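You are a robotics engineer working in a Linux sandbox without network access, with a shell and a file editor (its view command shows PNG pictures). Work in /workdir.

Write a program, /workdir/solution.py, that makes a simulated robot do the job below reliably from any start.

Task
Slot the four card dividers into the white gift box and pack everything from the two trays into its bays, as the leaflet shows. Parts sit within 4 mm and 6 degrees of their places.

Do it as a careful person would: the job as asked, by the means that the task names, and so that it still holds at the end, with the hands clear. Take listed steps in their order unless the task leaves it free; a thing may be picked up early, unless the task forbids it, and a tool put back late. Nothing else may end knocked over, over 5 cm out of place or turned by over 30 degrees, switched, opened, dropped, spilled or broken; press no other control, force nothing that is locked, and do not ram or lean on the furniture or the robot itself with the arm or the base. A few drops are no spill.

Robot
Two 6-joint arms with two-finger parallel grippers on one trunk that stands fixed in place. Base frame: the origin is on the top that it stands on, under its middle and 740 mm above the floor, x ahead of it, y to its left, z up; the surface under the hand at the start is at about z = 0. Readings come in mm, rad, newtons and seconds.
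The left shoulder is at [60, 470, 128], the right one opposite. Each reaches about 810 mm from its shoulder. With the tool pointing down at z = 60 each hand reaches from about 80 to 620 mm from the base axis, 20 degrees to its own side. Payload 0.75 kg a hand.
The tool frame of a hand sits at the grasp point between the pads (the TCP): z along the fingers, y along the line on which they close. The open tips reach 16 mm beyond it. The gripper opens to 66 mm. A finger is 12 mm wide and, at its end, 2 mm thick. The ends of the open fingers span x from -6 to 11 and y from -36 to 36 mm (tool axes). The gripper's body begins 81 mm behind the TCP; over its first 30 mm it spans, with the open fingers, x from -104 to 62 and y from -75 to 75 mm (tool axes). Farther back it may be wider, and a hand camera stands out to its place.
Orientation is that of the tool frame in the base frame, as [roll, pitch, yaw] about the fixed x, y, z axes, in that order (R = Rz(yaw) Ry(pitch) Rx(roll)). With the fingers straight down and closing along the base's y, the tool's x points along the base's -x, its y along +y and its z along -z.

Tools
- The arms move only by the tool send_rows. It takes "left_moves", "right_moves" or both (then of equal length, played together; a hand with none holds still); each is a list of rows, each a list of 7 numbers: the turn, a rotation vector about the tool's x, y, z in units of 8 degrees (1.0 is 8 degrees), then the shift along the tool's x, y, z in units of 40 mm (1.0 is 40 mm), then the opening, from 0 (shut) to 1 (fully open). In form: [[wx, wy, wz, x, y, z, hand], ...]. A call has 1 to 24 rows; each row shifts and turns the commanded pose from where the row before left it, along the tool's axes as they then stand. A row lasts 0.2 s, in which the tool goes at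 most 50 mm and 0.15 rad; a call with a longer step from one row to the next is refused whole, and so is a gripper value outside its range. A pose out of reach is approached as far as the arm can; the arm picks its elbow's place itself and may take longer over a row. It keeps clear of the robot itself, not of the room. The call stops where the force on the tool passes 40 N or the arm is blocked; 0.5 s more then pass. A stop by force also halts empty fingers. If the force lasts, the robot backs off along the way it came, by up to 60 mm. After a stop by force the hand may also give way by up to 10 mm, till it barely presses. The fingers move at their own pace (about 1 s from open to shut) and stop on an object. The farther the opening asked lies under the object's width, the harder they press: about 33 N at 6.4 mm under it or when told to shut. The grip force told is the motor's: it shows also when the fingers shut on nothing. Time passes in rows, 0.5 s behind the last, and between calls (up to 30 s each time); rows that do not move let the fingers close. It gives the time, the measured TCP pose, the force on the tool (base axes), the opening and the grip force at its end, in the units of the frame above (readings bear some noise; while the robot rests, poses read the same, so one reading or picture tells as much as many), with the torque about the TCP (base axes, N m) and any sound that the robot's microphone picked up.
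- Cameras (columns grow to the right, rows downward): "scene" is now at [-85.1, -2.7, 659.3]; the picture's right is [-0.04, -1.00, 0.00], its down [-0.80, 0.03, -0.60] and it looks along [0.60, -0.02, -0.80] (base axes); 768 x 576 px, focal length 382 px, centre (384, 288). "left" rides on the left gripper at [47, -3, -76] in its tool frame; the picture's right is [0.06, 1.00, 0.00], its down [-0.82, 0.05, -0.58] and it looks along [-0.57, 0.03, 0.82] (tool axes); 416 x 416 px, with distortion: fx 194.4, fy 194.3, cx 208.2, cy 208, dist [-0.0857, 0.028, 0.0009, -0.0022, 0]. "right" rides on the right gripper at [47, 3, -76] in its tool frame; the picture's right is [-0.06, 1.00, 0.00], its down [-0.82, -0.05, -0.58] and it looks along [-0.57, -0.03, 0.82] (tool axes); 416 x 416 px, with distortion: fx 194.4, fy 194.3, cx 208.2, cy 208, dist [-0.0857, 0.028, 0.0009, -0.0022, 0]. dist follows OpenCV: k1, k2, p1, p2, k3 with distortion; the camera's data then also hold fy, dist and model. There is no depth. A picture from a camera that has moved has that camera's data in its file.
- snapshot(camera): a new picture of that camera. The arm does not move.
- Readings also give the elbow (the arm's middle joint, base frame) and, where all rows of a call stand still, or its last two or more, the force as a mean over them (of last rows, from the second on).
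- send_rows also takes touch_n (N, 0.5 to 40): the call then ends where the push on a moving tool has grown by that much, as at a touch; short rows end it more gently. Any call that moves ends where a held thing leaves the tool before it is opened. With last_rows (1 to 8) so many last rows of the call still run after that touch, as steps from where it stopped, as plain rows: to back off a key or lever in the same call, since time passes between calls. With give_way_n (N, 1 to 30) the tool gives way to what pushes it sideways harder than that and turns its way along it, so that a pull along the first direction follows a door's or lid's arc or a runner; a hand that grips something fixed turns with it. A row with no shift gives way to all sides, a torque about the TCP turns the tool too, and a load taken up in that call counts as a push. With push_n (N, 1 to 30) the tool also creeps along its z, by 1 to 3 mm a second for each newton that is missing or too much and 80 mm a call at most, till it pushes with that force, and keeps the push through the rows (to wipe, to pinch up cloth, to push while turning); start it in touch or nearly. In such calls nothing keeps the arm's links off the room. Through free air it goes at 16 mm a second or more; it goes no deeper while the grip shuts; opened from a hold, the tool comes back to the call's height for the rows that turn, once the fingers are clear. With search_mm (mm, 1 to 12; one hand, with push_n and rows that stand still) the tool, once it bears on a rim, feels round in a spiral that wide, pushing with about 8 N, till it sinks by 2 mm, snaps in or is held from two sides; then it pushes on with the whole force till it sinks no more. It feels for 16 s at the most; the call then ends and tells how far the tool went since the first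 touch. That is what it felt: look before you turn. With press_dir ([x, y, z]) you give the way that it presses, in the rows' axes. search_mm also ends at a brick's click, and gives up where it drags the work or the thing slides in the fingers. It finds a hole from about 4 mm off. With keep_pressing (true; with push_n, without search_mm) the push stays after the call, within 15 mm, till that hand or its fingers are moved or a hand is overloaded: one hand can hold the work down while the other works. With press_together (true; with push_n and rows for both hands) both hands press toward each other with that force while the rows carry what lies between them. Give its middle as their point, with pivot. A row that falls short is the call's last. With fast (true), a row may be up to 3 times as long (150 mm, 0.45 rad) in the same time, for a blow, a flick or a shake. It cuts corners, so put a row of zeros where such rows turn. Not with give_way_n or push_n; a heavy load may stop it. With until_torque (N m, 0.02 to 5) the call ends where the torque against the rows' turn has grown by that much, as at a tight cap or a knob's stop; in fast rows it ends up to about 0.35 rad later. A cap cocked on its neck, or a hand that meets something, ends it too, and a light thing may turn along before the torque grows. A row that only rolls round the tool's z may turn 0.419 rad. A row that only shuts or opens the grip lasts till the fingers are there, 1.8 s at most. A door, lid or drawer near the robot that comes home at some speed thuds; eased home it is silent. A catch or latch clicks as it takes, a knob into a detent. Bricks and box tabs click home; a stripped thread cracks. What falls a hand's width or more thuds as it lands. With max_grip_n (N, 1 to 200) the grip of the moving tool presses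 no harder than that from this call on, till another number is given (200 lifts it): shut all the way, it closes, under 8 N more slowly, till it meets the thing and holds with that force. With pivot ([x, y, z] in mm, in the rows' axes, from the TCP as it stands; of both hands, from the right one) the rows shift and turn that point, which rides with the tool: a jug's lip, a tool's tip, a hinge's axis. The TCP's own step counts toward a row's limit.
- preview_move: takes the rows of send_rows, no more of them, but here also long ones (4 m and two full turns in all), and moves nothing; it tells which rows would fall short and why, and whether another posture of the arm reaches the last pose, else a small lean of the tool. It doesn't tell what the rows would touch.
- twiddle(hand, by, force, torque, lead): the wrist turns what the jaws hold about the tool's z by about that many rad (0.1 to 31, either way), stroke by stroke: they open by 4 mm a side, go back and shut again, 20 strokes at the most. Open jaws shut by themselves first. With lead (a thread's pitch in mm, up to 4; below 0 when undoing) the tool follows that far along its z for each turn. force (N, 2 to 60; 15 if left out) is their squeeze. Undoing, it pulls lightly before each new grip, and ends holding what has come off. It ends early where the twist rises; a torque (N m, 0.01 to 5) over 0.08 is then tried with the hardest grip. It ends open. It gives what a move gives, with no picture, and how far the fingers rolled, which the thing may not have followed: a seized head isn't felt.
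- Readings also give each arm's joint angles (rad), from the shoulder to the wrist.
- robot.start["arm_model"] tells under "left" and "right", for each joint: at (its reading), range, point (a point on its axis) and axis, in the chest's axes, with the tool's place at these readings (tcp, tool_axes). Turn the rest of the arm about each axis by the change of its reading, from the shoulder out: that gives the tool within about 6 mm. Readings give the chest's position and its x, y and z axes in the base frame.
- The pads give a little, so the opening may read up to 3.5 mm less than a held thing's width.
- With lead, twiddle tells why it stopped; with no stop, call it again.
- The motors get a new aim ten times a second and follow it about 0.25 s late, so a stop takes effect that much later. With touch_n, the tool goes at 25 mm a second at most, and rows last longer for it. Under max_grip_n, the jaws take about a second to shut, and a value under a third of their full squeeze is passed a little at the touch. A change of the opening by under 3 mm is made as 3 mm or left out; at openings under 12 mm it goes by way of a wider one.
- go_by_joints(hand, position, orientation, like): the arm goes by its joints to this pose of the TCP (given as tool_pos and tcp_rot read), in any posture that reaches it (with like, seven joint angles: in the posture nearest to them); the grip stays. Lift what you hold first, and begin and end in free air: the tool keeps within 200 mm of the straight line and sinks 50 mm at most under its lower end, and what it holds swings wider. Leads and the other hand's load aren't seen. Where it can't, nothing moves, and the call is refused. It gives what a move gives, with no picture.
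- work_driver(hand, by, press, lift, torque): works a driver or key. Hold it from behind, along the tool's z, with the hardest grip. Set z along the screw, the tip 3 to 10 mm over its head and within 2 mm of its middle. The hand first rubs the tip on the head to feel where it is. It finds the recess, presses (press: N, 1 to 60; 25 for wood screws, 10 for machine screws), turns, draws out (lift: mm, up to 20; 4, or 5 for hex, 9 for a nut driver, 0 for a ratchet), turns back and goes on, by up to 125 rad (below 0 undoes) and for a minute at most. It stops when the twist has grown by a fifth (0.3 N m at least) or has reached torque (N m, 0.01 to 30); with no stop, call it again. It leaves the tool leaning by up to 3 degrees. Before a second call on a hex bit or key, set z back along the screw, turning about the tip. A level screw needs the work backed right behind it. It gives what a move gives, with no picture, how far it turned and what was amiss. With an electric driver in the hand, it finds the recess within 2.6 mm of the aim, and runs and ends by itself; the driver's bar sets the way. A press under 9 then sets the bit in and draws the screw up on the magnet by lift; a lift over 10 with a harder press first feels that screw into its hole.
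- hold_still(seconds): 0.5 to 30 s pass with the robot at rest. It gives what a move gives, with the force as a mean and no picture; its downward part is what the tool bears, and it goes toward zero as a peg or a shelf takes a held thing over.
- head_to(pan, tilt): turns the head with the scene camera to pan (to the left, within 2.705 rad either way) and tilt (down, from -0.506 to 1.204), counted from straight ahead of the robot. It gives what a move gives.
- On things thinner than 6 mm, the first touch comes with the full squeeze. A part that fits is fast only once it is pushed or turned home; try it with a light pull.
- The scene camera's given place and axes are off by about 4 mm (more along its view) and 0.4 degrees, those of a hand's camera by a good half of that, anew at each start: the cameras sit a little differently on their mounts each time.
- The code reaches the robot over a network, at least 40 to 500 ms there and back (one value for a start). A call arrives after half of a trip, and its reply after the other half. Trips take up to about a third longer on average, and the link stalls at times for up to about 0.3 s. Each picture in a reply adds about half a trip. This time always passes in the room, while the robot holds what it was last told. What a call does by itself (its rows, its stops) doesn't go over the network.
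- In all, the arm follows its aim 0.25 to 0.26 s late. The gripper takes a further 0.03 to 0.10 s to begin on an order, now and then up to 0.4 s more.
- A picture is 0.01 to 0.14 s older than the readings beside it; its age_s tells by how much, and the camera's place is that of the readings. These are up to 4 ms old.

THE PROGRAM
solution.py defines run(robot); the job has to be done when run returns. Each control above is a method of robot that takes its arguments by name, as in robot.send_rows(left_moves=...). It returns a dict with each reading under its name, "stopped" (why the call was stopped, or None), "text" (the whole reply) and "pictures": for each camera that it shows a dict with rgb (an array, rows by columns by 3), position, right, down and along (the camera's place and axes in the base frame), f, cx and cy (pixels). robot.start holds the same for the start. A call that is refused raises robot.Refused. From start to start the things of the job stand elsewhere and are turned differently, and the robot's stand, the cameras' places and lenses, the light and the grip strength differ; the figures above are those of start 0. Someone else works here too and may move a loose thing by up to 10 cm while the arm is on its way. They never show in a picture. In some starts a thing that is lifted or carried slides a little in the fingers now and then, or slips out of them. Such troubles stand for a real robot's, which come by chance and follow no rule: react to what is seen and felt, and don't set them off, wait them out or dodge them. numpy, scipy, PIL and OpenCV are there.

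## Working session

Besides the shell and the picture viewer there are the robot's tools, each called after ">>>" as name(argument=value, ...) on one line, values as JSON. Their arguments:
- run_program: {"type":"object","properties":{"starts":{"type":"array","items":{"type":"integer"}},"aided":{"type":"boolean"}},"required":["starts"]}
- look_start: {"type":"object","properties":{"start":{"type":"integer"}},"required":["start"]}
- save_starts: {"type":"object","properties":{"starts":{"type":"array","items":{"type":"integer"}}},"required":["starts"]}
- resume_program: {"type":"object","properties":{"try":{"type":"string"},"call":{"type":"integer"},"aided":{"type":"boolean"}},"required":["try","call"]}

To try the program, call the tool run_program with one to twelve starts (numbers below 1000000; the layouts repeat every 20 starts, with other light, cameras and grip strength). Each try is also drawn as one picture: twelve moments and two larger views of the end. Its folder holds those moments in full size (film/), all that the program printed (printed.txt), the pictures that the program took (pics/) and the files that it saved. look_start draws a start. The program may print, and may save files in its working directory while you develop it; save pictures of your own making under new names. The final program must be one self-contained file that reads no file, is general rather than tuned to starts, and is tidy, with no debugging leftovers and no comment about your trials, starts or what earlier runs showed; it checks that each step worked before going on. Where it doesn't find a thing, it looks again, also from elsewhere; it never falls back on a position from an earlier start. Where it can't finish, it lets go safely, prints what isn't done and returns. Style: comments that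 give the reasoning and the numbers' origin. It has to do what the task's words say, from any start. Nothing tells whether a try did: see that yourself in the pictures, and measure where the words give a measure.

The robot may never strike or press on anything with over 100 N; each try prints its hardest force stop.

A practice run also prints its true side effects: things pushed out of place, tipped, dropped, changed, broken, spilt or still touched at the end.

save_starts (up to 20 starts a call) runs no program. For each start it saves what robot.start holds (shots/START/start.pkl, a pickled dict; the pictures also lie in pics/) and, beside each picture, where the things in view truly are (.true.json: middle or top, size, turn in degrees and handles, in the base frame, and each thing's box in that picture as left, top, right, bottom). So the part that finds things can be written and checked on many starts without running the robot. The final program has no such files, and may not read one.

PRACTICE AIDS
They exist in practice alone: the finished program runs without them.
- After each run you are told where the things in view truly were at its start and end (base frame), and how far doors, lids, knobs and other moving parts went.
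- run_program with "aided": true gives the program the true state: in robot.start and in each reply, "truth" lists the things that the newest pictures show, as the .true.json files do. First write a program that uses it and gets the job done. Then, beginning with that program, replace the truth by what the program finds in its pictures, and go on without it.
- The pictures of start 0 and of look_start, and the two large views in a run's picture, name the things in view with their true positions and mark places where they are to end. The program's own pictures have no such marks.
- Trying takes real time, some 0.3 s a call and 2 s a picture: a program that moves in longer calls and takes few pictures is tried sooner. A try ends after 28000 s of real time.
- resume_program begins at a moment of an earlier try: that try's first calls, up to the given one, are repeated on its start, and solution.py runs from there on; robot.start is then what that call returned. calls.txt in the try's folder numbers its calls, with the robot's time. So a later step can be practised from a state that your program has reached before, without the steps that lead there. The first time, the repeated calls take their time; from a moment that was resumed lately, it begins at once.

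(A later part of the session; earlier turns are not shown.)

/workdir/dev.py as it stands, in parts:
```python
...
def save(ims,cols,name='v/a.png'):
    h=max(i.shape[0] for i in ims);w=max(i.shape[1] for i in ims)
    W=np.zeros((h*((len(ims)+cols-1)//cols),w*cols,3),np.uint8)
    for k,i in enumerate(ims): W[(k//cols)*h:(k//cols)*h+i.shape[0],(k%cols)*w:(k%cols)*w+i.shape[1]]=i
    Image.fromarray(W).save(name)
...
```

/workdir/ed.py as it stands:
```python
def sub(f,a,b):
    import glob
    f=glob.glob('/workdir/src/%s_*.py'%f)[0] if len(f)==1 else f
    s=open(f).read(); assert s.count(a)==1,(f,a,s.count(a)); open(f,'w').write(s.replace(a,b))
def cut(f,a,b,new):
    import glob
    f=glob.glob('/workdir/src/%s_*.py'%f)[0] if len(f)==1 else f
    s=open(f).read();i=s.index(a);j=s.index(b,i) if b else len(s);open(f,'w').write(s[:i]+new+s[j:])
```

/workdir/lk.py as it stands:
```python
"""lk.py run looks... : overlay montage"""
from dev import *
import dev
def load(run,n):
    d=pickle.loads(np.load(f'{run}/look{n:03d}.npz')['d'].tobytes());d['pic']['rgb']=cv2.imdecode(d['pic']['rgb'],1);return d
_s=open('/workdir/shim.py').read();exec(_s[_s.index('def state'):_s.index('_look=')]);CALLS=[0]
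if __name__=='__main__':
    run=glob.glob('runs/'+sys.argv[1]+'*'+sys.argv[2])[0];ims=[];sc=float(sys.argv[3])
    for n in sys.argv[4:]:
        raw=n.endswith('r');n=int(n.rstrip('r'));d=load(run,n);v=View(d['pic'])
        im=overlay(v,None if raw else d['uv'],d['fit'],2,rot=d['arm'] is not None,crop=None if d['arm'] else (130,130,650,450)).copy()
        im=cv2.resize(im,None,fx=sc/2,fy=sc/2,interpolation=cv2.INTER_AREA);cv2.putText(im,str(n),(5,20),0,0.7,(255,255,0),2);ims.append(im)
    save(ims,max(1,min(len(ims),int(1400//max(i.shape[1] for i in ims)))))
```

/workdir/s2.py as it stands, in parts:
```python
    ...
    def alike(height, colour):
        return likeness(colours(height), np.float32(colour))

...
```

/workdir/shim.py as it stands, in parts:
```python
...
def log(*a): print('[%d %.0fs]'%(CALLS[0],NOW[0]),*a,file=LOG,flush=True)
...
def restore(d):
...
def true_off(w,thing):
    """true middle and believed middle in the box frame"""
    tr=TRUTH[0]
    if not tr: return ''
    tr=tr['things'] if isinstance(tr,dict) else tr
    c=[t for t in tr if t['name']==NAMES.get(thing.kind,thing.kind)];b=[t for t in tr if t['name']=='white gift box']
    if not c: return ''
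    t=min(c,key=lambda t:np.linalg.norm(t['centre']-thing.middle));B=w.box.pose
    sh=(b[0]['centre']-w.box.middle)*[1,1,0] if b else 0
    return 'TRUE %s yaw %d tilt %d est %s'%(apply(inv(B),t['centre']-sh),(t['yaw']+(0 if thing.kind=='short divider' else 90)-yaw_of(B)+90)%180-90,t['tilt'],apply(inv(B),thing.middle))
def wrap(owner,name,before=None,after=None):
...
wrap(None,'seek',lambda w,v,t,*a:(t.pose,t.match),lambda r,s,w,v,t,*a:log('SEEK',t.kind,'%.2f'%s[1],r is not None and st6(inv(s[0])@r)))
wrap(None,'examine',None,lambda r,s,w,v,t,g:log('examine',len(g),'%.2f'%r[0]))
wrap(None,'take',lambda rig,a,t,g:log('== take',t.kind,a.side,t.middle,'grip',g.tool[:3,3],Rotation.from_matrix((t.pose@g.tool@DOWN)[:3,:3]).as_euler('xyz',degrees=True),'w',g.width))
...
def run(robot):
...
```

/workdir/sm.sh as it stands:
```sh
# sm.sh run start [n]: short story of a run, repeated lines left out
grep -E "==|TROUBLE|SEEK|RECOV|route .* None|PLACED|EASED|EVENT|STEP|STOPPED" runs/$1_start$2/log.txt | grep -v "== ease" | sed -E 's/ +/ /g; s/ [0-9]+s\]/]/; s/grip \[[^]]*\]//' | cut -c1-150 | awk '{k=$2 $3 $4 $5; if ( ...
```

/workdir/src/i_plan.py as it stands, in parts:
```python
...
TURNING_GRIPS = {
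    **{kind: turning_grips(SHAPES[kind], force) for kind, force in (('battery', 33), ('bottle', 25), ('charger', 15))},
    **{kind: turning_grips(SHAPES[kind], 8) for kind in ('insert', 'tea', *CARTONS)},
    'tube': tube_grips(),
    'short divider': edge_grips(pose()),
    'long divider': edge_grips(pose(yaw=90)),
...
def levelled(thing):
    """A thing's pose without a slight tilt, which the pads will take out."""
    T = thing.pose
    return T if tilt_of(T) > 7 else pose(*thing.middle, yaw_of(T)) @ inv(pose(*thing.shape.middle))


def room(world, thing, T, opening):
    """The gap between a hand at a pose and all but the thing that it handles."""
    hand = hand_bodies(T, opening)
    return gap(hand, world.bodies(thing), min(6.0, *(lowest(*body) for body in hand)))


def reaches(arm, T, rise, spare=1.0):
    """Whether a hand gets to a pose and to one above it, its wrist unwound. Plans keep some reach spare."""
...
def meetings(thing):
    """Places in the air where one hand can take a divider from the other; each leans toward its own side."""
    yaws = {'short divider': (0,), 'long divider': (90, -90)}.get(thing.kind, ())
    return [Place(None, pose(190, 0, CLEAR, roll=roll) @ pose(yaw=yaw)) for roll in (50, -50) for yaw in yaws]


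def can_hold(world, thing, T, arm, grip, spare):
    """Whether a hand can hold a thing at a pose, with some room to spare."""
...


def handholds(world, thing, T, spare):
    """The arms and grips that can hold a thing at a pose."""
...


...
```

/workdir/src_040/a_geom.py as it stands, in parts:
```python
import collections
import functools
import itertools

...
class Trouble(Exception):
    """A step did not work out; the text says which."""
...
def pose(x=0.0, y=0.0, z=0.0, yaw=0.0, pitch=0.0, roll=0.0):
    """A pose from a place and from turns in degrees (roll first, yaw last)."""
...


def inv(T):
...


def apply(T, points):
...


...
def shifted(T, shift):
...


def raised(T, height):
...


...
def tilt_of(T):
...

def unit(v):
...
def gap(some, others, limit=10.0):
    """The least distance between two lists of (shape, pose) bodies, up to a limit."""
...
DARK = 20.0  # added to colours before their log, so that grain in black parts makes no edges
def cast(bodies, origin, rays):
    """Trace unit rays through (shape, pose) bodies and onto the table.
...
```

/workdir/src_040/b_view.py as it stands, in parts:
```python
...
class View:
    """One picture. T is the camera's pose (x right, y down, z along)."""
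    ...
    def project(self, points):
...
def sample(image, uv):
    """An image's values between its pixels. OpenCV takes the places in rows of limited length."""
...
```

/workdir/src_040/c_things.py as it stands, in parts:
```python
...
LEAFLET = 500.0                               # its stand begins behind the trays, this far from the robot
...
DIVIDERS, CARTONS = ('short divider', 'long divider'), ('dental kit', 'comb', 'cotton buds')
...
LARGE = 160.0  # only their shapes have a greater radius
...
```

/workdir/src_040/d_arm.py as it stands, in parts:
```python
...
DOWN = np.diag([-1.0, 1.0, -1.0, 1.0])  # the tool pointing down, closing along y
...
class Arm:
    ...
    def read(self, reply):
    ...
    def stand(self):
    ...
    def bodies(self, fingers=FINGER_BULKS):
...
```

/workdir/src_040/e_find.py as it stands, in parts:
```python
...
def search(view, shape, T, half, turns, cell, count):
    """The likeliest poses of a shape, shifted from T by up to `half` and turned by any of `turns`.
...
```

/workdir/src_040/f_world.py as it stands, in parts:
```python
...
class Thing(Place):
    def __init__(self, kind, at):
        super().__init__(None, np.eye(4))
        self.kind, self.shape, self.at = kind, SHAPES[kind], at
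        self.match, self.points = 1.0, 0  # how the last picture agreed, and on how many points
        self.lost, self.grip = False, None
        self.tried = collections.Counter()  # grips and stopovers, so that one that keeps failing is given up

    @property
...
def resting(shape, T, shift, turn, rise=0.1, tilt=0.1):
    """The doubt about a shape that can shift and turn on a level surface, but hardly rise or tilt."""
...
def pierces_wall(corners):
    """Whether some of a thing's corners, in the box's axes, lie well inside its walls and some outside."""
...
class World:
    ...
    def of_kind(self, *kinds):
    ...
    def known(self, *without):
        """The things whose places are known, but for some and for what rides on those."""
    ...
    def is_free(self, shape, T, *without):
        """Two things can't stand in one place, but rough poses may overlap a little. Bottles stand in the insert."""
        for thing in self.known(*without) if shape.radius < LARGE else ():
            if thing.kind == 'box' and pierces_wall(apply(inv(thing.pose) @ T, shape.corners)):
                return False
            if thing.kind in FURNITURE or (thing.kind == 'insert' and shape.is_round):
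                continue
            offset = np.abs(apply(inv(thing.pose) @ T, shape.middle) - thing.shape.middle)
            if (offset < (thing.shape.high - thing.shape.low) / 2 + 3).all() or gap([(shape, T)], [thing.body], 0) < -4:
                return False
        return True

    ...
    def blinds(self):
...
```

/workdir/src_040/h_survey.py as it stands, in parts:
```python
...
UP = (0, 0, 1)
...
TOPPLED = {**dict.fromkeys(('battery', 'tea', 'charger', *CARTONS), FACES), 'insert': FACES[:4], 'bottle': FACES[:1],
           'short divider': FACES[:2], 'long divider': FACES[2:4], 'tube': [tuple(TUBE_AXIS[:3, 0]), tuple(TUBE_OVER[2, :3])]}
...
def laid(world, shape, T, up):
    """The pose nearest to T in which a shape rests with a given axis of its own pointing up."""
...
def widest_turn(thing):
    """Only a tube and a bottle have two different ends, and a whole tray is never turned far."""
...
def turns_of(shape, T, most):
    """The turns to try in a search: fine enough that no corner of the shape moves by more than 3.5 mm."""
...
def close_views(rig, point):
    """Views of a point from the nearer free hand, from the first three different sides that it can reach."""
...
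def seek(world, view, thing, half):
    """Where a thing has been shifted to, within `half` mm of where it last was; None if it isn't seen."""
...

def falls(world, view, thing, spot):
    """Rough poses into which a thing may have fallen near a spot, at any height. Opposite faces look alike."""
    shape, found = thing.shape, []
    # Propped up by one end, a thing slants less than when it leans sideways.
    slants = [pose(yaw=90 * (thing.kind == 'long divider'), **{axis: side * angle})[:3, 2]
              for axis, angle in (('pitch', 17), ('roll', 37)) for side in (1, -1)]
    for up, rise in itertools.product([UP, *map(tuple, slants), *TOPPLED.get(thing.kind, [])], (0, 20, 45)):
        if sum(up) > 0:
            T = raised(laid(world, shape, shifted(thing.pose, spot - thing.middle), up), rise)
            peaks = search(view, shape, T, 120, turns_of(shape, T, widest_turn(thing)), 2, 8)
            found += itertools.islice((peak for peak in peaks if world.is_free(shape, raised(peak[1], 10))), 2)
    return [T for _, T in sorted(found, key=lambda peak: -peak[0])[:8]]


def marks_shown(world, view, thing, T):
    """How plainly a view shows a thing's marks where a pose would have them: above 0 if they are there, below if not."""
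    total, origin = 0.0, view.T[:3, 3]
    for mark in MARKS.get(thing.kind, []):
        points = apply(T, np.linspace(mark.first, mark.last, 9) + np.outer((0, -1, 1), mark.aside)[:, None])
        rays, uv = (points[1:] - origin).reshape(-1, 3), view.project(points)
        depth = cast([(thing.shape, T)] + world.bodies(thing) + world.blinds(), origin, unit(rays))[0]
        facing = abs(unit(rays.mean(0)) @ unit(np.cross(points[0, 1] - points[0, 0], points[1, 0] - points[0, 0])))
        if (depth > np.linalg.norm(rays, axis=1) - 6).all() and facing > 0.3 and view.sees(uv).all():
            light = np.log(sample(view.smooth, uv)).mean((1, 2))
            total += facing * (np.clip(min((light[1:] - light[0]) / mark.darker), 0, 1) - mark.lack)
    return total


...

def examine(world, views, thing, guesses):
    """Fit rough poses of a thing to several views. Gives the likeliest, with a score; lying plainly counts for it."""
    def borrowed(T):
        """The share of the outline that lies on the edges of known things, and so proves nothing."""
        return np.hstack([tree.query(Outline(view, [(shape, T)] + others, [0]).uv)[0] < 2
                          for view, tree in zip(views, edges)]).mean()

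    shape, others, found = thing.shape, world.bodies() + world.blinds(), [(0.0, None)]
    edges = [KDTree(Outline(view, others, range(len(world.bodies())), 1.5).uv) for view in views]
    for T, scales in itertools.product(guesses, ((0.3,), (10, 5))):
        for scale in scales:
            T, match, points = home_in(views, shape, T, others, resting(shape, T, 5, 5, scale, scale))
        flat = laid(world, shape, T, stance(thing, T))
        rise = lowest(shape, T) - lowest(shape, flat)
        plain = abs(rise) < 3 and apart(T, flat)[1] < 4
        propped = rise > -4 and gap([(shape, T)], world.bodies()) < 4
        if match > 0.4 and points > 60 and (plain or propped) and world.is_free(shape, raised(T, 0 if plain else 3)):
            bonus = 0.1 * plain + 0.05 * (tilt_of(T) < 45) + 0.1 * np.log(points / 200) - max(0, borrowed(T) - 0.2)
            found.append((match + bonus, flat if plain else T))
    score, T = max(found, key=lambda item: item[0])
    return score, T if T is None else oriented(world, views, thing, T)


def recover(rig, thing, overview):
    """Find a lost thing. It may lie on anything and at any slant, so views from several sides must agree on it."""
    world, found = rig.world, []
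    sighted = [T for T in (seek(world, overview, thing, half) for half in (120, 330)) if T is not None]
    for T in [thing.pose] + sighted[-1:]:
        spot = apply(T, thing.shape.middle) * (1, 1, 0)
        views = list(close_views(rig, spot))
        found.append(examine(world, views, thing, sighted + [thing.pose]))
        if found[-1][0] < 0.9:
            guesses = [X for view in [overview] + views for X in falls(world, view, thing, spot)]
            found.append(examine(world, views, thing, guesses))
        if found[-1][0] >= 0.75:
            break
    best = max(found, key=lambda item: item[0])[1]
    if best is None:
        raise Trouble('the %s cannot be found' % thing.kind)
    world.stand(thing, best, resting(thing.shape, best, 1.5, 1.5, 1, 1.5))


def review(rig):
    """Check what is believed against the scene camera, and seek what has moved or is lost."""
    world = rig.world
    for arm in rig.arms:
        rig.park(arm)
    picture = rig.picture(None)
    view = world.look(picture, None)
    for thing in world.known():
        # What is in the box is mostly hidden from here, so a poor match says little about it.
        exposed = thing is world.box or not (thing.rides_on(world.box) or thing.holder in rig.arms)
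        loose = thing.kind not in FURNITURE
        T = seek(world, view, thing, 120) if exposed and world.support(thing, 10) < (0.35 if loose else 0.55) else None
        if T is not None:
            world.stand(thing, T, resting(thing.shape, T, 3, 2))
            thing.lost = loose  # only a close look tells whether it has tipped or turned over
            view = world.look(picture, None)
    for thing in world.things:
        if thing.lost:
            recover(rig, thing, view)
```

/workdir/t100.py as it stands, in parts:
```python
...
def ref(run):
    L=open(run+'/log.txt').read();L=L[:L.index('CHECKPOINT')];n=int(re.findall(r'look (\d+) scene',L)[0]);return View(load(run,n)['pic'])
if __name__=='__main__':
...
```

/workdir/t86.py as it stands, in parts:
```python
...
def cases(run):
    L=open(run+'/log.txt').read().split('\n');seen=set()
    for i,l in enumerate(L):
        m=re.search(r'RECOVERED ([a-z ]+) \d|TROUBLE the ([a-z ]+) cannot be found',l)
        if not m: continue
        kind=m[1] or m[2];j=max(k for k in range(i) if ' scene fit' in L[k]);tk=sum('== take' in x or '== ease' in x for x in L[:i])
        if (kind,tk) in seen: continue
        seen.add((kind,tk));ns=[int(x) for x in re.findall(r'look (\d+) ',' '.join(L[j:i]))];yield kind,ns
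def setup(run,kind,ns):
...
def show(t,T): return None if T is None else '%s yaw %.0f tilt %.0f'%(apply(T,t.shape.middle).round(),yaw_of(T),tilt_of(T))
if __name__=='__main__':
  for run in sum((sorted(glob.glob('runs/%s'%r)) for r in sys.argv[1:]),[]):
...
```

View /workdir/v/a.png

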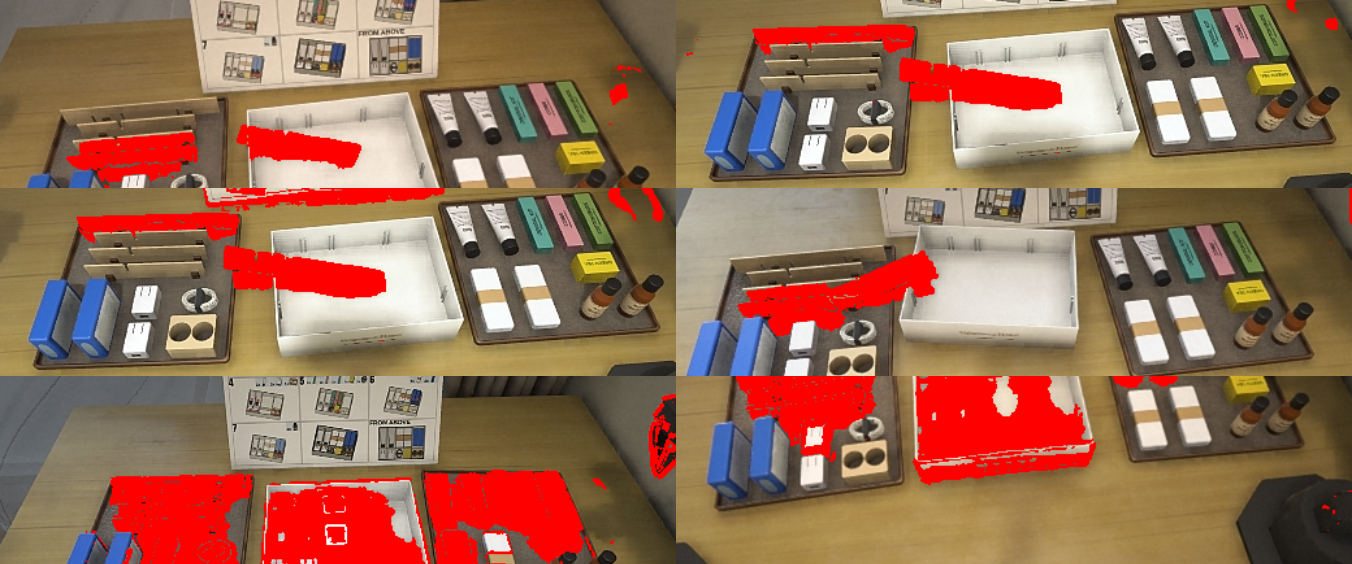

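```bash
cd /workdir && sed -n 1,32p src/a_geom.py && cat > e74.py <<'EOF'
from ed import *
sub('a','import collections\n','import collections\nimport copy\n')
sub('f','''        self.lost, self.grip = False, None
''','''        self.lost, self.grip = False, None
        self.before = None  # the scene camera's view before it was last taken, and its pose there
''')
cut('h','def falls(world','def marks_shown','''class Changes:
    """What the scene camera shows otherwise than before a thing was taken. Only there can the thing have fallen."""

    def __init__(self, world, view, thing):
        self.shape, self.others, self.view = thing.shape, world.bodies(thing) + world.blinds(), copy.copy(view)
        self.mask = np.ones(view.rgb.shape[:2], np.uint8)
        if thing.before is not None:
            old, T = thing.before
            change = cv2.GaussianBlur(np.log(view.smooth / old.smooth), (0, 0), 0.8)
            self.mask[np.abs(change).max(2) < 0.06] = 0  # twice the grain
            cv2.fillConvexPoly(self.mask, cv2.convexHull(view.project(apply(T, self.shape.corners)).astype(np.int32)), 1)
            self.mask = cv2.dilate(self.mask, np.ones((3, 3)))
            self.view.smooth = np.where(self.mask[..., None], view.smooth, np.float32((255, DARK, 255)))

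    def share(self, T):
        """How much of the thing, at a pose, lies in the changed parts. What is hidden counts half."""
        edges, origin = self.shape.edges[:, :3], self.view.T[:3, 3]
        points = apply(T, 0.9 * edges[::len(edges) // 100] + 0.1 * self.shape.middle)
        hidden = cast(self.others, origin, unit(points - origin))[0] < np.linalg.norm(points - origin, axis=1)
        return np.where(hidden, 0.5, sample(self.mask, self.view.project(points))).mean()


def falls(world, view, thing, spot, changes):
    """Rough poses into which a thing may have fallen near a spot, at any height. Opposite faces look alike."""
    shape, found = thing.shape, []
    # Propped up by one end, on its underside or on its side, a thing slants less than when it leans sideways.
    slants = [pose(yaw=90 * (thing.kind == 'long divider'), pitch=side * pitch, roll=side * roll)[:3, 2]
              for pitch, roll in ((17, 0), (0, 37)) for side in (1, -1)]
    slants += [pose(yaw=90 * (thing.kind == 'long divider') + side * 17)[:3, 1] for side in (1, -1) if thing.kind in DIVIDERS]
    ups = [UP, *map(tuple, slants), *(up for up in TOPPLED.get(thing.kind, []) if sum(up) > 0)]
    for up, rise in itertools.product(ups, (0, 20, 45)):
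        T = raised(laid(world, shape, shifted(thing.pose, spot - thing.middle), up), rise)
        peaks = search(view, shape, T, 120, turns_of(shape, T, 180 if max(up) < 0.99 else widest_turn(thing)), 2, 24)
        found += itertools.islice((peak for peak in peaks if changes.share(peak[1]) > 0.45
                                   and world.is_free(shape, raised(peak[1], 10))), 2)
    return [T for _, T in sorted(found, key=lambda peak: -peak[0])[:8]]


''')
sub('h','def examine(world, views, thing, guesses):','def examine(world, views, thing, guesses, changes):')
sub('h','''            found.append((match + bonus, flat if plain else T))''','''            found.append((match + bonus - 0.5 * max(0, 0.9 - changes.share(T)), flat if plain else T))''')
cut('h','def recover(rig','def review','''def recover(rig, thing, overview):
    """Find a lost thing. It may lie on anything and at any slant, so views from several sides must agree on it."""
    def consider(guesses):
        found.append(examine(world, views, thing, guesses, changes))
        return max(score for score, _ in found)

    world, changes, found = rig.world, Changes(rig.world, overview, thing), []
    sighted = [T for T in (seek(world, changes.view, thing, half) for half in (120, 330)) if T is not None]
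    for T in [thing.pose] + sighted[-1:]:
        spot = apply(T, thing.shape.middle) * (1, 1, 0)
        views = list(close_views(rig, spot))
        score = consider(sighted + [thing.pose])
        for view in [changes.view] + views:
            if score < 0.9:
                score = consider(falls(world, view, thing, spot, changes))
        if score >= 0.75:
            break
    score, T = max(found, key=lambda item: item[0])
    if score < 0.45:
        raise Trouble('the %s cannot be found' % thing.kind)
    world.stand(thing, T, resting(thing.shape, T, 1.5, 1.5, 1, 1.5))


''')
sub('f','''        for thing in self.known(*without) if shape.radius < LARGE else ():
            if thing.kind == 'box' and pierces_wall(apply(inv(thing.pose) @ T, shape.corners)):''','''        x, y, _ = apply(T, shape.middle)
        if x > LEAFLET + 10 and abs(y) < 220:  # the leaflet's drawings look much like the things
            return False
        for thing in self.known(*without) if shape.radius < LARGE else ():
            if thing.kind == 'box' and pierces_wall(apply(inv(thing.pose) @ T, shape.corners)):''')
sub('shim.py',"lambda r,s,w,v,t,g:log('examine'","lambda r,s,w,v,t,g,c:log('examine'")
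EOF
python3 e74.py && cat > t101.py <<'EOF'
"""t101.py run:k ... : replay recover() with the previous scene picture as the reference"""
from t86 import *
import dev
def replay(run,kind,ns):
    w,views,t,tr=setup(run,kind,ns);t0=time.time();ov=w.view(load(run,ns[0])['pic'],None)
    L=open(run+'/log.txt').read();L=L[:L.index('look %d scene'%ns[0])];i=L.rfind('== take '+kind);t.before=None
    if i>0 and 'gripped' in L[i:]:
        n=int(re.findall(r'look (\d+) scene',L[:i])[-1]);m=int(re.findall(r'look (\d+) ',L[i:])[0])
        t.before=View(load(run,n)['pic']),restore(load(run,m)['after']).things[w.things.index(t)].pose
    class R: world=w
    sc=[];ex=dev.examine
    def e(*a):
        r=ex(*a);sc.append('%.2f'%r[0]);return r
    dev.close_views=lambda rig,spot:views;dev.examine=e;out=[None];w.stand=lambda t,T,d:out.append(T)
    try: dev.recover(R,t,ov)
    except Trouble: pass
    dev.examine=ex;T=out[-1]
    err=tr and T is not None and '%.1f'%np.linalg.norm(apply(T,t.shape.middle)-tr['centre'])
    print(run[5:].replace('start',''),ns[1],kind,'%.0fs'%(time.time()-t0),' '.join(sc),show(t,T),'sh %.2f'%(T is not None and Changes(w,ov,t).share(T)),'| err',err,tr and (tr['yaw']+90*(kind!='short divider'),tr['tilt']),flush=True)
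if __name__=='__main__':
  for a in sys.argv[1:]:
    r,_,ks=a.partition(':');run='runs/'+r.replace('_','_start');cs=list(cases(run))
    for k in (map(int,ks.split(',')) if ks else range(len(cs))): replay(run,*cs[k])
EOF
export OMP_NUM_THREADS=1 OPENBLAS_NUM_THREADS=1; (timeout 550 python3 t101.py 040_53:0 040_59:0 040_54:0 > o0.txt 2>&1 &  timeout 550 python3 t101.py 040_55:0,2 > o1.txt 2>&1; wait); cat o0.txt o1.txt
```

```text
import collections
import functools
import itertools

import cv2
import numpy as np
from scipy.linalg import block_diag
from scipy.spatial import ConvexHull, KDTree
from scipy.spatial.transform import Rotation

DEG = np.pi / 180


class Trouble(Exception):
    """A step did not work out; the text says which."""


# ----------------------------------------------------------------------------
# Poses: 4 x 4 matrices, lengths in mm
# ----------------------------------------------------------------------------
def pose(x=0.0, y=0.0, z=0.0, yaw=0.0, pitch=0.0, roll=0.0):
    """A pose from a place and from turns in degrees (roll first, yaw last)."""
    T = np.eye(4)
    T[:3, :3] = Rotation.from_euler('xyz', [roll, pitch, yaw], degrees=True).as_matrix()
    T[:3, 3] = x, y, z
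    return T


def inv(T):
    out = np.eye(4)
    out[:3, :3] = T[:3, :3].T
    out[:3, 3] = -T[:3, :3].T @ T[:3, 3]
040_53 21 short divider 97s 0.00 0.00 0.00 0.32 0.00 None sh 0.00 | err False (-91.0, 21)
040_59 21 short divider 106s 0.00 0.00 0.00 0.00 0.95 [376. 157.  59.] yaw -87 tilt 32 sh 0.95 | err 2.5 (-87.0, 32)
040_54 21 long divider 160s 0.00 0.65 0.65 0.66 0.65 [382.  31.  43.] yaw 93 tilt 91 sh 0.86 | err 0.6 (0.0, 92)
040_55 21 long divider 169s 0.00 0.61 0.49 0.49 0.49 [339.  -5.  46.] yaw -95 tilt 91 sh 0.77 | err 3.7 (-2.0, 89)
040_55 51 tube 49s 0.00 0.00 0.00 0.00 0.00 None sh 0.00 | err False (11.0, 38)
```

```bash
cd /workdir && cat > t102.py <<'EOF'
from t101 import *
r,_,k=sys.argv[1].partition(':');run='runs/'+r.replace('_','_start');kind,ns=list(cases(run))[int(k)]
hi=dev.home_in;ex=dev.examine;fl=dev.falls;n=[0]
def f(w,v,t,*a):
    n[0]+=1
    if n[0]>int(sys.argv[2]): sys.exit()
    return fl(w,v,t,*a)
def e(w,views,t,gs,c):
    others=w.bodies()+w.blinds()
    for X in gs:
        T=X
        for s in (10,5): T,m,p=hi(views,t.shape,T,others,resting(t.shape,T,5,5,s,s))
        print(show(t,X),'->',show(t,T),'%.2f/%d'%(m,p),'gap %.1f'%gap([(t.shape,T)],w.bodies()),w.is_free(t.shape,raised(T,3)),'%.2f'%c.share(T))
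    print();return 0,None
dev.examine=e;dev.falls=f
replay(run,kind,ns)
EOF
export OMP_NUM_THREADS=1 OPENBLAS_NUM_THREADS=1; (timeout 550 python3 t102.py 040_53:0 2 > o0.txt 2>&1 &  timeout 550 python3 t102.py 040_55:2 2 > o1.txt 2>&1; wait); cat o0.txt o1.txt; rm -f v/a.png; python3 - <<'EOF'
from lk import *
ims=[load('runs/040_start53',n)['pic']['rgb'][::-1,::-1] for n in (21,22,23)]+[load('runs/040_start55',n)['pic']['rgb'][::-1,::-1] for n in (51,52,53)]
save(ims,3)
EOF
```

```text
[352.  72. 137.] yaw -88 tilt 0 -> [341.  75. 116.] yaw -93 tilt 23 0.16/977 gap 10.0 True 0.61

[360.   6.  51.] yaw -108 tilt 90 -> [349.   2.  63.] yaw -105 tilt 81 0.13/875 gap -0.0 True 1.00
[358.   2.  52.] yaw -95 tilt 90 -> [348. -12.  35.] yaw -96 tilt 83 0.10/687 gap -1.2 False 0.89
[374.   6.  32.] yaw -95 tilt 90 -> [364.  -6. -10.] yaw -88 tilt 89 0.19/169 gap -2.0 True 0.58
[372.  -0.  32.] yaw -95 tilt 90 -> [359. -10. -11.] yaw -102 tilt 84 0.43/38 gap -2.0 False 0.50
[362.  -6.  64.] yaw -108 tilt 37 -> [346. -12.  21.] yaw -96 tilt 53 0.13/366 gap -1.9 True 0.88
[340.   4.  77.] yaw -120 tilt 90 -> [362.  -2. 100.] yaw -123 tilt 78 0.17/966 gap 6.8 True 0.04
[362.  -4.  64.] yaw 73 tilt 37 -> [358.   6.  40.] yaw 83 tilt 53 0.15/750 gap -2.0 True 0.99
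[364.   2.  64.] yaw -108 tilt 37 -> [357.   5.  40.] yaw -96 tilt 52 0.14/751 gap -1.9 True 0.97

[324.  78.  22.] yaw -176 tilt 0 -> [329.  72.  -1.] yaw -177 tilt 12 0.00/0 gap -1.6 True 0.49
[326.  78.  48.] yaw -176 tilt 17 -> [324.  78.  -4.] yaw -176 tilt 11 0.69/143 gap -1.3 True 0.49
[324.  78.  42.] yaw -176 tilt 0 -> [325.  78.   0.] yaw -176 tilt 10 0.51/226 gap -1.2 True 0.48
[356.  74.  93.] yaw -0 tilt 17 -> [348.  77. 106.] yaw 2 tilt 12 0.13/969 gap 7.0 True 0.29
[354.  80.  22.] yaw -176 tilt 0 -> [329.  78.   1.] yaw -177 tilt 8 0.52/330 gap -1.2 True 0.50
[356.  80.  48.] yaw -176 tilt 17 -> [338.  76.  -3.] yaw -176 tilt 4 0.55/123 gap -1.5 False 0.49
[352.  80.  42.] yaw -176 tilt 0 -> [328.  79.  -5.] yaw -176 tilt 11 0.64/145 gap -1.2 True 0.49
[306.  76.  48.] yaw 2 tilt 17 -> [325.  75.   4.] yaw 4 tilt 5 0.57/167 gap -1.5 True 0.48

[ 386. -188.  131.] yaw -1 tilt 1 -> [ 388. -187.  133.] yaw 10 tilt 12 0.09/411 gap 10.0 True 0.30

[ 322. -194.   68.] yaw 175 tilt 37 -> [ 328. -198.  107.] yaw -173 tilt 75 0.25/366 gap 10.0 True 0.44
[ 346. -178.   49.] yaw 6 tilt 17 -> [ 337. -165.   59.] yaw -2 tilt 39 0.11/311 gap 10.0 True 1.00
[ 328. -188.   74.] yaw -21 tilt 17 -> [ 334. -188.   98.] yaw -15 tilt 26 0.14/362 gap 4.8 True 0.78
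[ 358. -178.   29.] yaw 12 tilt 17 -> [ 371. -182.   12.] yaw 20 tilt 20 0.33/125 gap -2.0 False 0.86
[ 330. -170.   74.] yaw 6 tilt 17 -> [ 348. -161.   77.] yaw 37 tilt 43 0.15/278 gap 10.0 True 0.83
[ 352. -148.   68.] yaw -164 tilt 37 -> [ 346. -151.   85.] yaw -172 tilt 32 0.14/339 gap 10.0 True 0.84
[ 346. -196.   68.] yaw -8 tilt 37 -> [ 362. -185.   87.] yaw 3 tilt 35 0.19/392 gap -1.2 True 0.97
[ 346. -168.   75.] yaw 19 tilt 17 -> [ 364. -168.   79.] yaw -1 tilt 17 0.22/373 gap 3.6 True 1.00

[ 390. -298.   49.] yaw 9 tilt 17 -> [ 369. -308.   16.] yaw 7 tilt 9 0.11/315 gap -2.0 True 0.50
[ 436. -144.   23.] yaw -74 tilt 37 -> [ 413. -141.   43.] yaw -98 tilt 46 0.49/241 gap -8.6 False 0.59
[ 396. -294.   29.] yaw 32 tilt 17 -> [ 395. -298.    0.] yaw 71 tilt 29 0.23/58 gap -8.2 False 0.50
[ 376. -284.   74.] yaw 6 tilt 17 -> [ 371. -273.   53.] yaw 7 tilt 47 0.12/314 gap 1.2 True 0.63
[ 410. -154.   63.] yaw -64 tilt 0 -> [ 411. -153.   59.] yaw -61 tilt 12 0.18/276 gap -3.3 False 0.51
[ 404. -308.   43.] yaw 9 tilt 37 -> [ 422. -338.   14.] yaw 1 tilt 41 0.67/158 gap -4.7 False 0.50
[ 384. -162.   74.] yaw -77 tilt 17 -> [ 389. -159.   84.] yaw -57 tilt 21 0.25/324 gap -1.0 True 0.80
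[ 392. -302.   75.] yaw -1 tilt 17 -> [ 389. -313.   70.] yaw -14 tilt 8 0.10/413 gap 10.0 True 0.50
```

View /workdir/v/a.png

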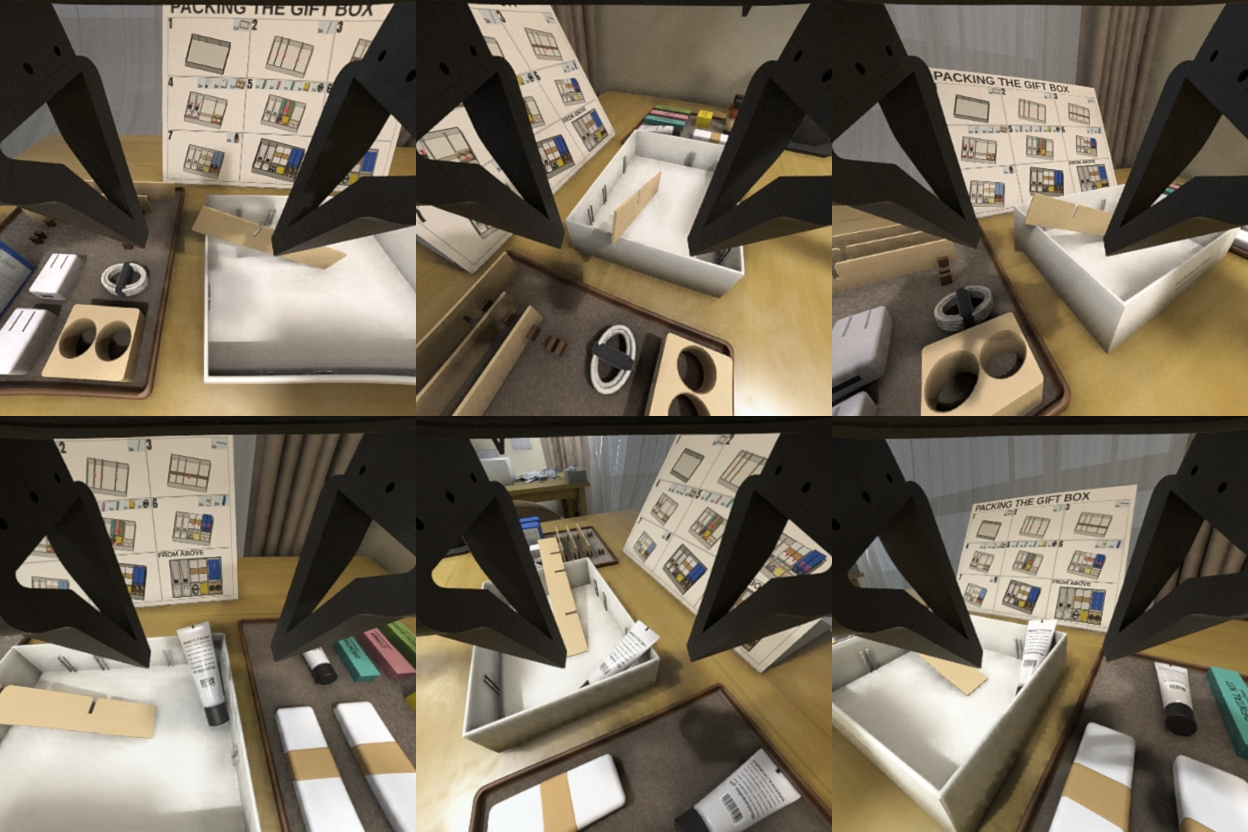

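```bash
cd /workdir && cat > e75.py <<'EOF'
from ed import *
cut('h','def falls(world','def marks_shown','''def slants(thing):
    """Axes of a thing that may point up when it is propped by one end or leans sideways. A long thing slants less."""
    angles = [(20, 0), (0, 37), (17, 90)] if thing.kind in DIVIDERS else [(17, 0), (0, 37), (37, 0)]
    return [tuple(pose(yaw=90 * (thing.kind == 'long divider'))[:3, :3] @ pose(pitch=side * pitch, roll=side * roll)[2, :3])
            for pitch, roll in angles for side in (1, -1)]


def falls(world, view, thing, spot, changes):
    """Rough poses into which a thing may have fallen near a spot, at any height. Opposite faces look alike."""
    shape, guesses = thing.shape, []
    for up in [UP] + slants(thing) + [up for up in TOPPLED.get(thing.kind, []) if sum(up) > 0]:
        found = []
        for rise in (0, 20, 45):
            T = raised(laid(world, shape, shifted(thing.pose, spot - thing.middle), up), rise)
            peaks = search(view, shape, T, 120, turns_of(shape, T, widest_turn(thing)), 2, 16)
            peaks = sorted(((score * changes.share(X) - rise / 1000, X) for score, X in peaks), key=lambda peak: -peak[0])
            found += itertools.islice((peak for peak in peaks if world.is_free(shape, raised(peak[1], 15))), 1)
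        guesses += sorted(found, key=lambda peak: -peak[0])[:2]
    return [T for _, T in sorted(guesses, key=lambda peak: -peak[0])[:12]]


''')
EOF
python3 e75.py; export OMP_NUM_THREADS=1 OPENBLAS_NUM_THREADS=1; (timeout 570 python3 t101.py 040_53:0 040_59:0 040_54:0 > o0.txt 2>&1 &  timeout 570 python3 t101.py 040_55:0,2 > o1.txt 2>&1; wait); cat o0.txt o1.txt; sh sm.sh 040 54 22
```

```text
040_53 21 short divider 90s 0.00 0.68 0.68 0.68 0.00 [358.   2.  53.] yaw -91 tilt 21 sh 1.00 | err 1.5 (-91.0, 21)
040_59 21 short divider 27s 0.00 1.02 [376. 157.  59.] yaw -87 tilt 32 sh 0.95 | err 2.5 (-87.0, 32)
040_54 21 long divider 155s 0.00 0.64 0.64 0.64 0.65 [382.  31.  43.] yaw 94 tilt 91 sh 0.86 | err 0.7 (0.0, 92)
040_55 21 long divider 155s 0.00 0.62 0.61 0.62 0.62 [339.  -5.  46.] yaw -95 tilt 91 sh 0.77 | err 3.7 (-2.0, 89)
040_55 51 tube 73s 0.00 0.78 0.78 0.00 0.00 [ 374. -185.   45.] yaw 16 tilt 35 sh 1.00 | err 5.5 (11.0, 38)
[34] == take long divider left [473.3 265.5 22.5]  [-0.2 7.9 89.7] w 3
[51] TROUBLE EVENT dropped long divider 0.75
[56] SEEK long divider 0.98 [ 74.7 -37.2 -117.5 -0.3 -0.3 6.3]
[56] SEEK long divider 0.98 [-135.2 -86.3 -118.6 -0.3 -0.3 7.5]
[68] RECOVERED long divider 221 s [381.7 30.6 43.2] yaw 94 tilt 91 TRUE [65.4 62.2 43.4] yaw -7 tilt 92 est [65.4 62.7 43.6]
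[68] route 0.3 s None
[82] TROUBLE the left arm cannot reach [347. -33. 61.]
[89] route 0.4 s None
[104] TROUBLE the left arm cannot reach [346. -32. 61.]
[111] route 0.4 s None
[154] route 0.3 s None
[335] STEP FAILED the left arm cannot reach [371. -28. 60.]
[342] == take tube right [ 430.3 -239.5 16.5]  [-0.5 -0.1 -0.4] w 23.5
[358] TROUBLE EVENT dropped tube 0.0
[363] SEEK tube 0.90 [ -1.7 0.9 -114.6 -0.1 0.4 0.5]
[363] SEEK tube 0.90 [ -1.7 0.9 -114.6 -0.1 0.4 0.5]
[369] RECOVERED tube 4 s [ 429.3 -238.1 17.9] yaw -0 tilt 0 TRUE [ 80. -211.3 18.9] yaw -7 tilt 2 est [ 79.2 -212.3 18.7]
[369] == take tube right [ 429.3 -238.1 17.9]  [-0. -0. -0.1] w 23.5
[395] PLACED tube 0.93/108 [-0.1 -0.1 -0. -0. 0.1 -0.3]
[396] == take tube left [135.8 -0.1 13.8]  [-0. 0.1 -0.3] w 23.5
[453] TROUBLE the tube is not where it should be
[458] SEEK tube 0.14 [-26. -33.6 0.2 0.2 -0.3 -51.4]
```

```bash
cd /workdir && grep -n -A12 RECOVERED runs/040_start54/log.txt | head -16 | cut -c1-150; cat > t103.py <<'EOF'
from t86 import *
def after_rec(run,k=0):
    L=open(run+'/log.txt').read();i=[m.start() for m in re.finditer('RECOVERED',L)][k];kind=re.match(r'RECOVERED ([a-z ]+) \d',L[i:])[1]
    p=np.array(re.search(r's \[([^]]*)\]',L[i:])[1].split(),float)
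    w=restore(load(run,int(re.findall(r'look (\d+) ',L[i:])[0]))['before']);return w,min(w.of_kind(kind),key=lambda t:np.linalg.norm(t.middle-p))
if __name__=='__main__':
  w,t=after_rec('runs/040_start54');print(show(t,t.pose),t.pose[2,:3])
  hs=handholds(w,t,levelled(t),0);print(len(hs))
  for g in TURNING_GRIPS[t.kind]:
    T=t.pose@g.tool
    if tilt_of(T@DOWN)<65: print(T[:3,3],Rotation.from_matrix((T@DOWN)[:3,:3]).as_euler('xyz',degrees=True),[reaches(a,T,90) for a in w.arms],'%.1f'%room(w,t,T,42),[int(can_hold(w,t,m.pose,a,g,12)) for a in w.arms for m in meetings(t)])
EOF
OMP_NUM_THREADS=1 timeout 200 python3 t103.py | cut -c1-130
```

```text
44:[68 190s] RECOVERED long divider 221 s [381.7  30.6  43.2] yaw 94 tilt 91 TRUE [65.4 62.2 43.4] yaw -7 tilt 92 est [65.4 62.7 43.6]
45-[68 190s] route 0.3 s None
46-[68 190s] == ease long divider [19.2 63.3 35.3  0.   0.   0. ]
47-[73 236s] look 27 right fit 0.75 innov 1.0 0.14 
48-[73 236s] look 28 left fit 0.76 innov 1.1 0.19 
49-[73 236s]  follow long  0.69/475 on 0.72 TRUE [65.3 62.2 43.4] yaw -7 tilt 92 est [65.8 62.6 43.5]
50-[82 256s]   force [ 0.  0. -3.] tip [382.1  33.4  44.8]
51-[82 256s] TROUBLE the left arm cannot reach [347. -33.  61.]
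52-[89 274s] look 29 scene fit 0.80 innov 0.1 0.01 
53-[89 274s] route 0.4 s None
54-[89 274s] == ease long divider [19.1 63.2 35.6  0.   0.   0. ]
55-[93 287s] look 30 right fit 0.75 innov 0.5 0.14 
56-[93 287s] look 31 left fit 0.78 innov 0.3 0.07 
--
172:[369 988s] RECOVERED tube 4 s [ 429.3 -238.1   17.9] yaw -0 tilt 0 TRUE [  80.  -211.3   18.9] yaw -7 tilt 2 est [  79.2 -212.3   18.7]
173-[369 988s] route 17.6 s [135.   0.   0.   0.   0.   0.]
[382.  31.  43.] yaw 94 tilt 91 [-0.95  0.3  -0.02]
0
[381.97 -14.39  39.56] [  1.15 -17.44  90.08] [False, np.True_] -3.4 [0, 1, 0, 0, 0, 0, 0, 0]
[381.97 -18.18  37.8 ] [  1.3  -32.44  89.72] [False, np.True_] -4.6 [0, 1, 0, 0, 0, 0, 0, 0]
[381.96 -10.28  40.28] [ 1.1  -2.44 90.37] [False, False] -4.9 [0, 1, 0, 0, 0, 0, 0, 0]
[382.1  -16.19  45.28] [  1.15 -17.44  90.08] [False, np.True_] -1.4 [0, 1, 0, 0, 0, 0, 0, 0]
[381.97 -14.39  39.56] [ -1.15  17.44 -89.92] [False, False] -3.4 [0, 0, 0, 0, 0, 0, 1, 0]
[381.96 -10.28  40.28] [ -1.1    2.44 -89.63] [False, False] -5.0 [0, 0, 0, 0, 0, 0, 1, 0]
[381.97 -18.18  37.8 ] [ -1.3   32.44 -90.28] [False, False] -4.6 [0, 0, 0, 0, 0, 0, 1, 0]
[382.1  -16.19  45.28] [ -1.15  17.44 -89.92] [False, False] -1.4 [0, 0, 0, 0, 0, 0, 1, 0]
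[381.86  73.38  67.13] [  1.15 -17.44  90.08] [False, False] -2.2 [0, 1, 0, 0, 0, 0, 0, 0]
[381.85  69.59  65.37] [  1.3  -32.44  89.72] [False, np.True_] -3.0 [0, 1, 0, 0, 0, 0, 0, 0]
[381.84  77.49  67.85] [ 1.1  -2.44 90.37] [np.True_, False] -2.5 [0, 1, 0, 0, 0, 0, 0, 0]
[381.98  71.58  72.85] [  1.15 -17.44  90.08] [False, False] -1.8 [0, 1, 0, 0, 0, 0, 0, 0]
[381.86  73.38  67.13] [ -1.15  17.44 -89.92] [False, False] -2.3 [0, 0, 0, 0, 0, 0, 1, 0]
[381.84  77.49  67.85] [ -1.1    2.44 -89.63] [False, False] -2.5 [0, 0, 0, 0, 0, 0, 1, 0]
[381.85  69.59  65.37] [ -1.3   32.44 -90.28] [False, False] -2.8 [0, 0, 0, 0, 0, 0, 1, 0]
[381.98  71.58  72.85] [ -1.15  17.44 -89.92] [False, False] -1.4 [0, 0, 0, 0, 0, 0, 1, 0]
[382.01 -41.1   31.17] [  1.15 -17.44  90.08] [False, np.True_] -3.0 [0, 1, 0, 0, 0, 0, 0, 0]
[382.   -44.89  29.41] [  1.3  -32.44  89.72] [False, np.True_] -3.7 [0, 1, 0, 0, 0, 0, 0, 0]
[381.99 -36.99  31.89] [ 1.1  -2.44 90.37] [False, np.True_] -4.8 [0, 1, 0, 0, 0, 0, 0, 0]
[382.13 -42.9   36.89] [  1.15 -17.44  90.08] [False, np.True_] -1.0 [0, 1, 0, 0, 0, 0, 0, 0]
[382.01 -41.1   31.17] [ -1.15  17.44 -89.92] [False, False] -3.1 [0, 0, 0, 0, 0, 0, 1, 0]
[381.99 -36.99  31.89] [ -1.1    2.44 -89.63] [False, np.True_] -5.0 [0, 0, 0, 0, 0, 0, 1, 0]
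[382.   -44.89  29.41] [ -1.3   32.44 -90.28] [False, False] -10.5 [0, 0, 0, 0, 0, 0, 1, 0]
[382.13 -42.9   36.89] [ -1.15  17.44 -89.92] [False, False] -1.1 [0, 0, 0, 0, 0, 0, 1, 0]
[381.83  92.46  73.12] [  1.15 -17.44  90.08] [False, False] -1.8 [0, 1, 0, 0, 0, 0, 0, 0]
[381.82  88.67  71.36] [  1.3  -32.44  89.72] [False, False] -2.2 [0, 1, 0, 0, 0, 0, 0, 0]
[381.81  96.58  73.85] [ 1.1  -2.44 90.37] [np.True_, False] -1.6 [0, 1, 0, 0, 0, 0, 0, 0]
[381.95  90.66  78.85] [  1.15 -17.44  90.08] [False, False] -1.0 [0, 1, 0, 0, 0, 0, 0, 0]
[381.83  92.46  73.12] [ -1.15  17.44 -89.92] [False, False] -1.5 [0, 0, 0, 0, 0, 0, 1, 0]
[381.81  96.58  73.85] [ -1.1    2.44 -89.63] [False, False] -1.2 [0, 0, 0, 0, 0, 0, 0, 0]
[381.82  88.67  71.36] [ -1.3   32.44 -90.28] [False, False] -1.7 [0, 0, 0, 0, 0, 0, 1, 0]
[381.95  90.66  78.85] [ -1.15  17.44 -89.92] [False, False] -0.1 [0, 0, 0, 0, 0, 0, 1, 0]
```

```bash
cd /workdir && grep -E "==|TROUBLE|RECOV|route|EASED|drag|STEP|STOPPED" runs/040_start52/log.txt | sed -n '/dropped dental/,$p' | sed -E 's/ +/ /g; s/ [0-9]+s\]/]/' | cut -c1-130 | head -32; echo; grep -E "==|TROUBLE|RECOV|route|EASED|drag|STEP|STOPPED" runs/040_start57/log.txt | sed -n '/dropped dental/,$p' | sed -E 's/ +/ /g; s/ [0-9]+s\]/]/' | cut -c1-130 | head -8; grep -B6 "RECOVERED dental" runs/040_start5[27]/log.txt | grep -o "start5.*look [0-9]*" | sed 's/.log.*look//' | tr '\n' ' '
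```

```text
[178] TROUBLE EVENT dropped dental kit 0.45
[189] RECOVERED dental kit 3 s [ 372. -211.6 20.3] yaw 8 tilt 26 
[189] route 3.6 s None
[189] == ease dental kit [193. -27.9 -2.4 0. 0. 0. ]
[210] drag [-195. 0.4 -0. ] -0.0 went [-147.3 -0.1 0. ]
[215] TROUBLE the dental kit is not where it should be
[226] RECOVERED dental kit 4 s [ 243. -205.5 13.2] yaw 5 tilt 33 
[226] route 4.4 s None
[226] == ease dental kit [14.9 -1.1 -0.8 0. 0. 0. ]
[242] STOPPED stopped in row 3 (right hand): the force on the tool passed its limit at 40 N (the readings are from after the stop)
[242] TROUBLE the right arm was stopped: stopped in row 3 (right hand): the force on the tool passed its limit at 40 N (the readin
[250] route 5.7 s None
[250] == ease dental kit [14.9 -1.2 -0.6 0. 0. 0. ]
[262] drag [-14.9 0.9 -0. ] 0.2 went [-31.9 -6.5 0. ]
[267] TROUBLE the dental kit is not where it should be
[278] RECOVERED dental kit 3 s [ 228.5 -205.9 8.3] yaw 2 tilt 180 
[278] route 0.5 s None
[278] == ease dental kit [12.7 8.1 -0. 0. 0. 0. ]
[297] drag [-12.9 7.4 -0. ] 0.3 went [-12.8 7.8 0. ]
[302] EASED dental kit 0.86/136 [ 0.2 0. -0.1 -0. -0.1 -0.1]
[302] TROUBLE no hand can take the dental kit to its place
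[313] RECOVERED dental kit 4 s [ 216. -198.1 8.3] yaw 3 tilt 180 
[313] route 15.8 s [ 110. -220. 16.5 166.3 -68.9 0. ]
[313] == take dental kit right [ 216. -198.1 8.3] grip [-17.5 0. -5.4] [ -0. -30. 2.7] w 27.000000000000018
[341] route 13.0 s [ 110. -220. 16.5 127.3 127.3 -0. ]
[341] == take dental kit right [ 109.9 -219.5 8.3] grip [ 0. 0. -7.6] [ -0. 0. -45.] w 27.000000000000014
[368] route 2.4 s [ 104.2 -214.2 56. 100.8 -41.8 100.8]
[368] == take dental kit right [ 110.4 -220.1 8.3] grip [24.7 0. -2.9] [ 0. 45. 89.9] w 27.00000000000001
[397] route 3.7 s [110. 220. 0. -0. -0. -90.]
[397] == take dental kit right [ 109.4 -220. 55.9] grip [24.7 0. 19.4] [ -0. 45. -44.6] w 27.00000000000001
[429] route 0.1 s [31.8 17.8 4. 0. 0. 0. ]
[431] == take dental kit left [107.8 220.3 8.3] grip [-4.4 0. 24.4] [ 0. -16. -89.3] w 27

[262] TROUBLE EVENT dropped dental kit 0.45
[273] RECOVERED dental kit 3 s [ 360.4 -195.6 8.2] yaw -176 tilt 180 
[273] route 0.5 s None
[273] == ease dental kit [28.7 8.6 0. 0. 0. 0. ]
[273] EASED dental kit 0.96/130 [28.7 8.6 0. 0. 0. 0. ]
[273] TROUBLE no hand can take the dental kit to its place
[278] route 0.5 s None
[278] == ease dental kit [28.8 8.4 0.1 0. 0. 0. ]
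start52 60 start52 61 start52 62 start52 68 start52 69 start52 70 start52 79 start52 80 start52 81 start52 87 start52 88 start52 89 start52 121 start52 122 start52 123 start57 80 start57 81 start57 82 
```

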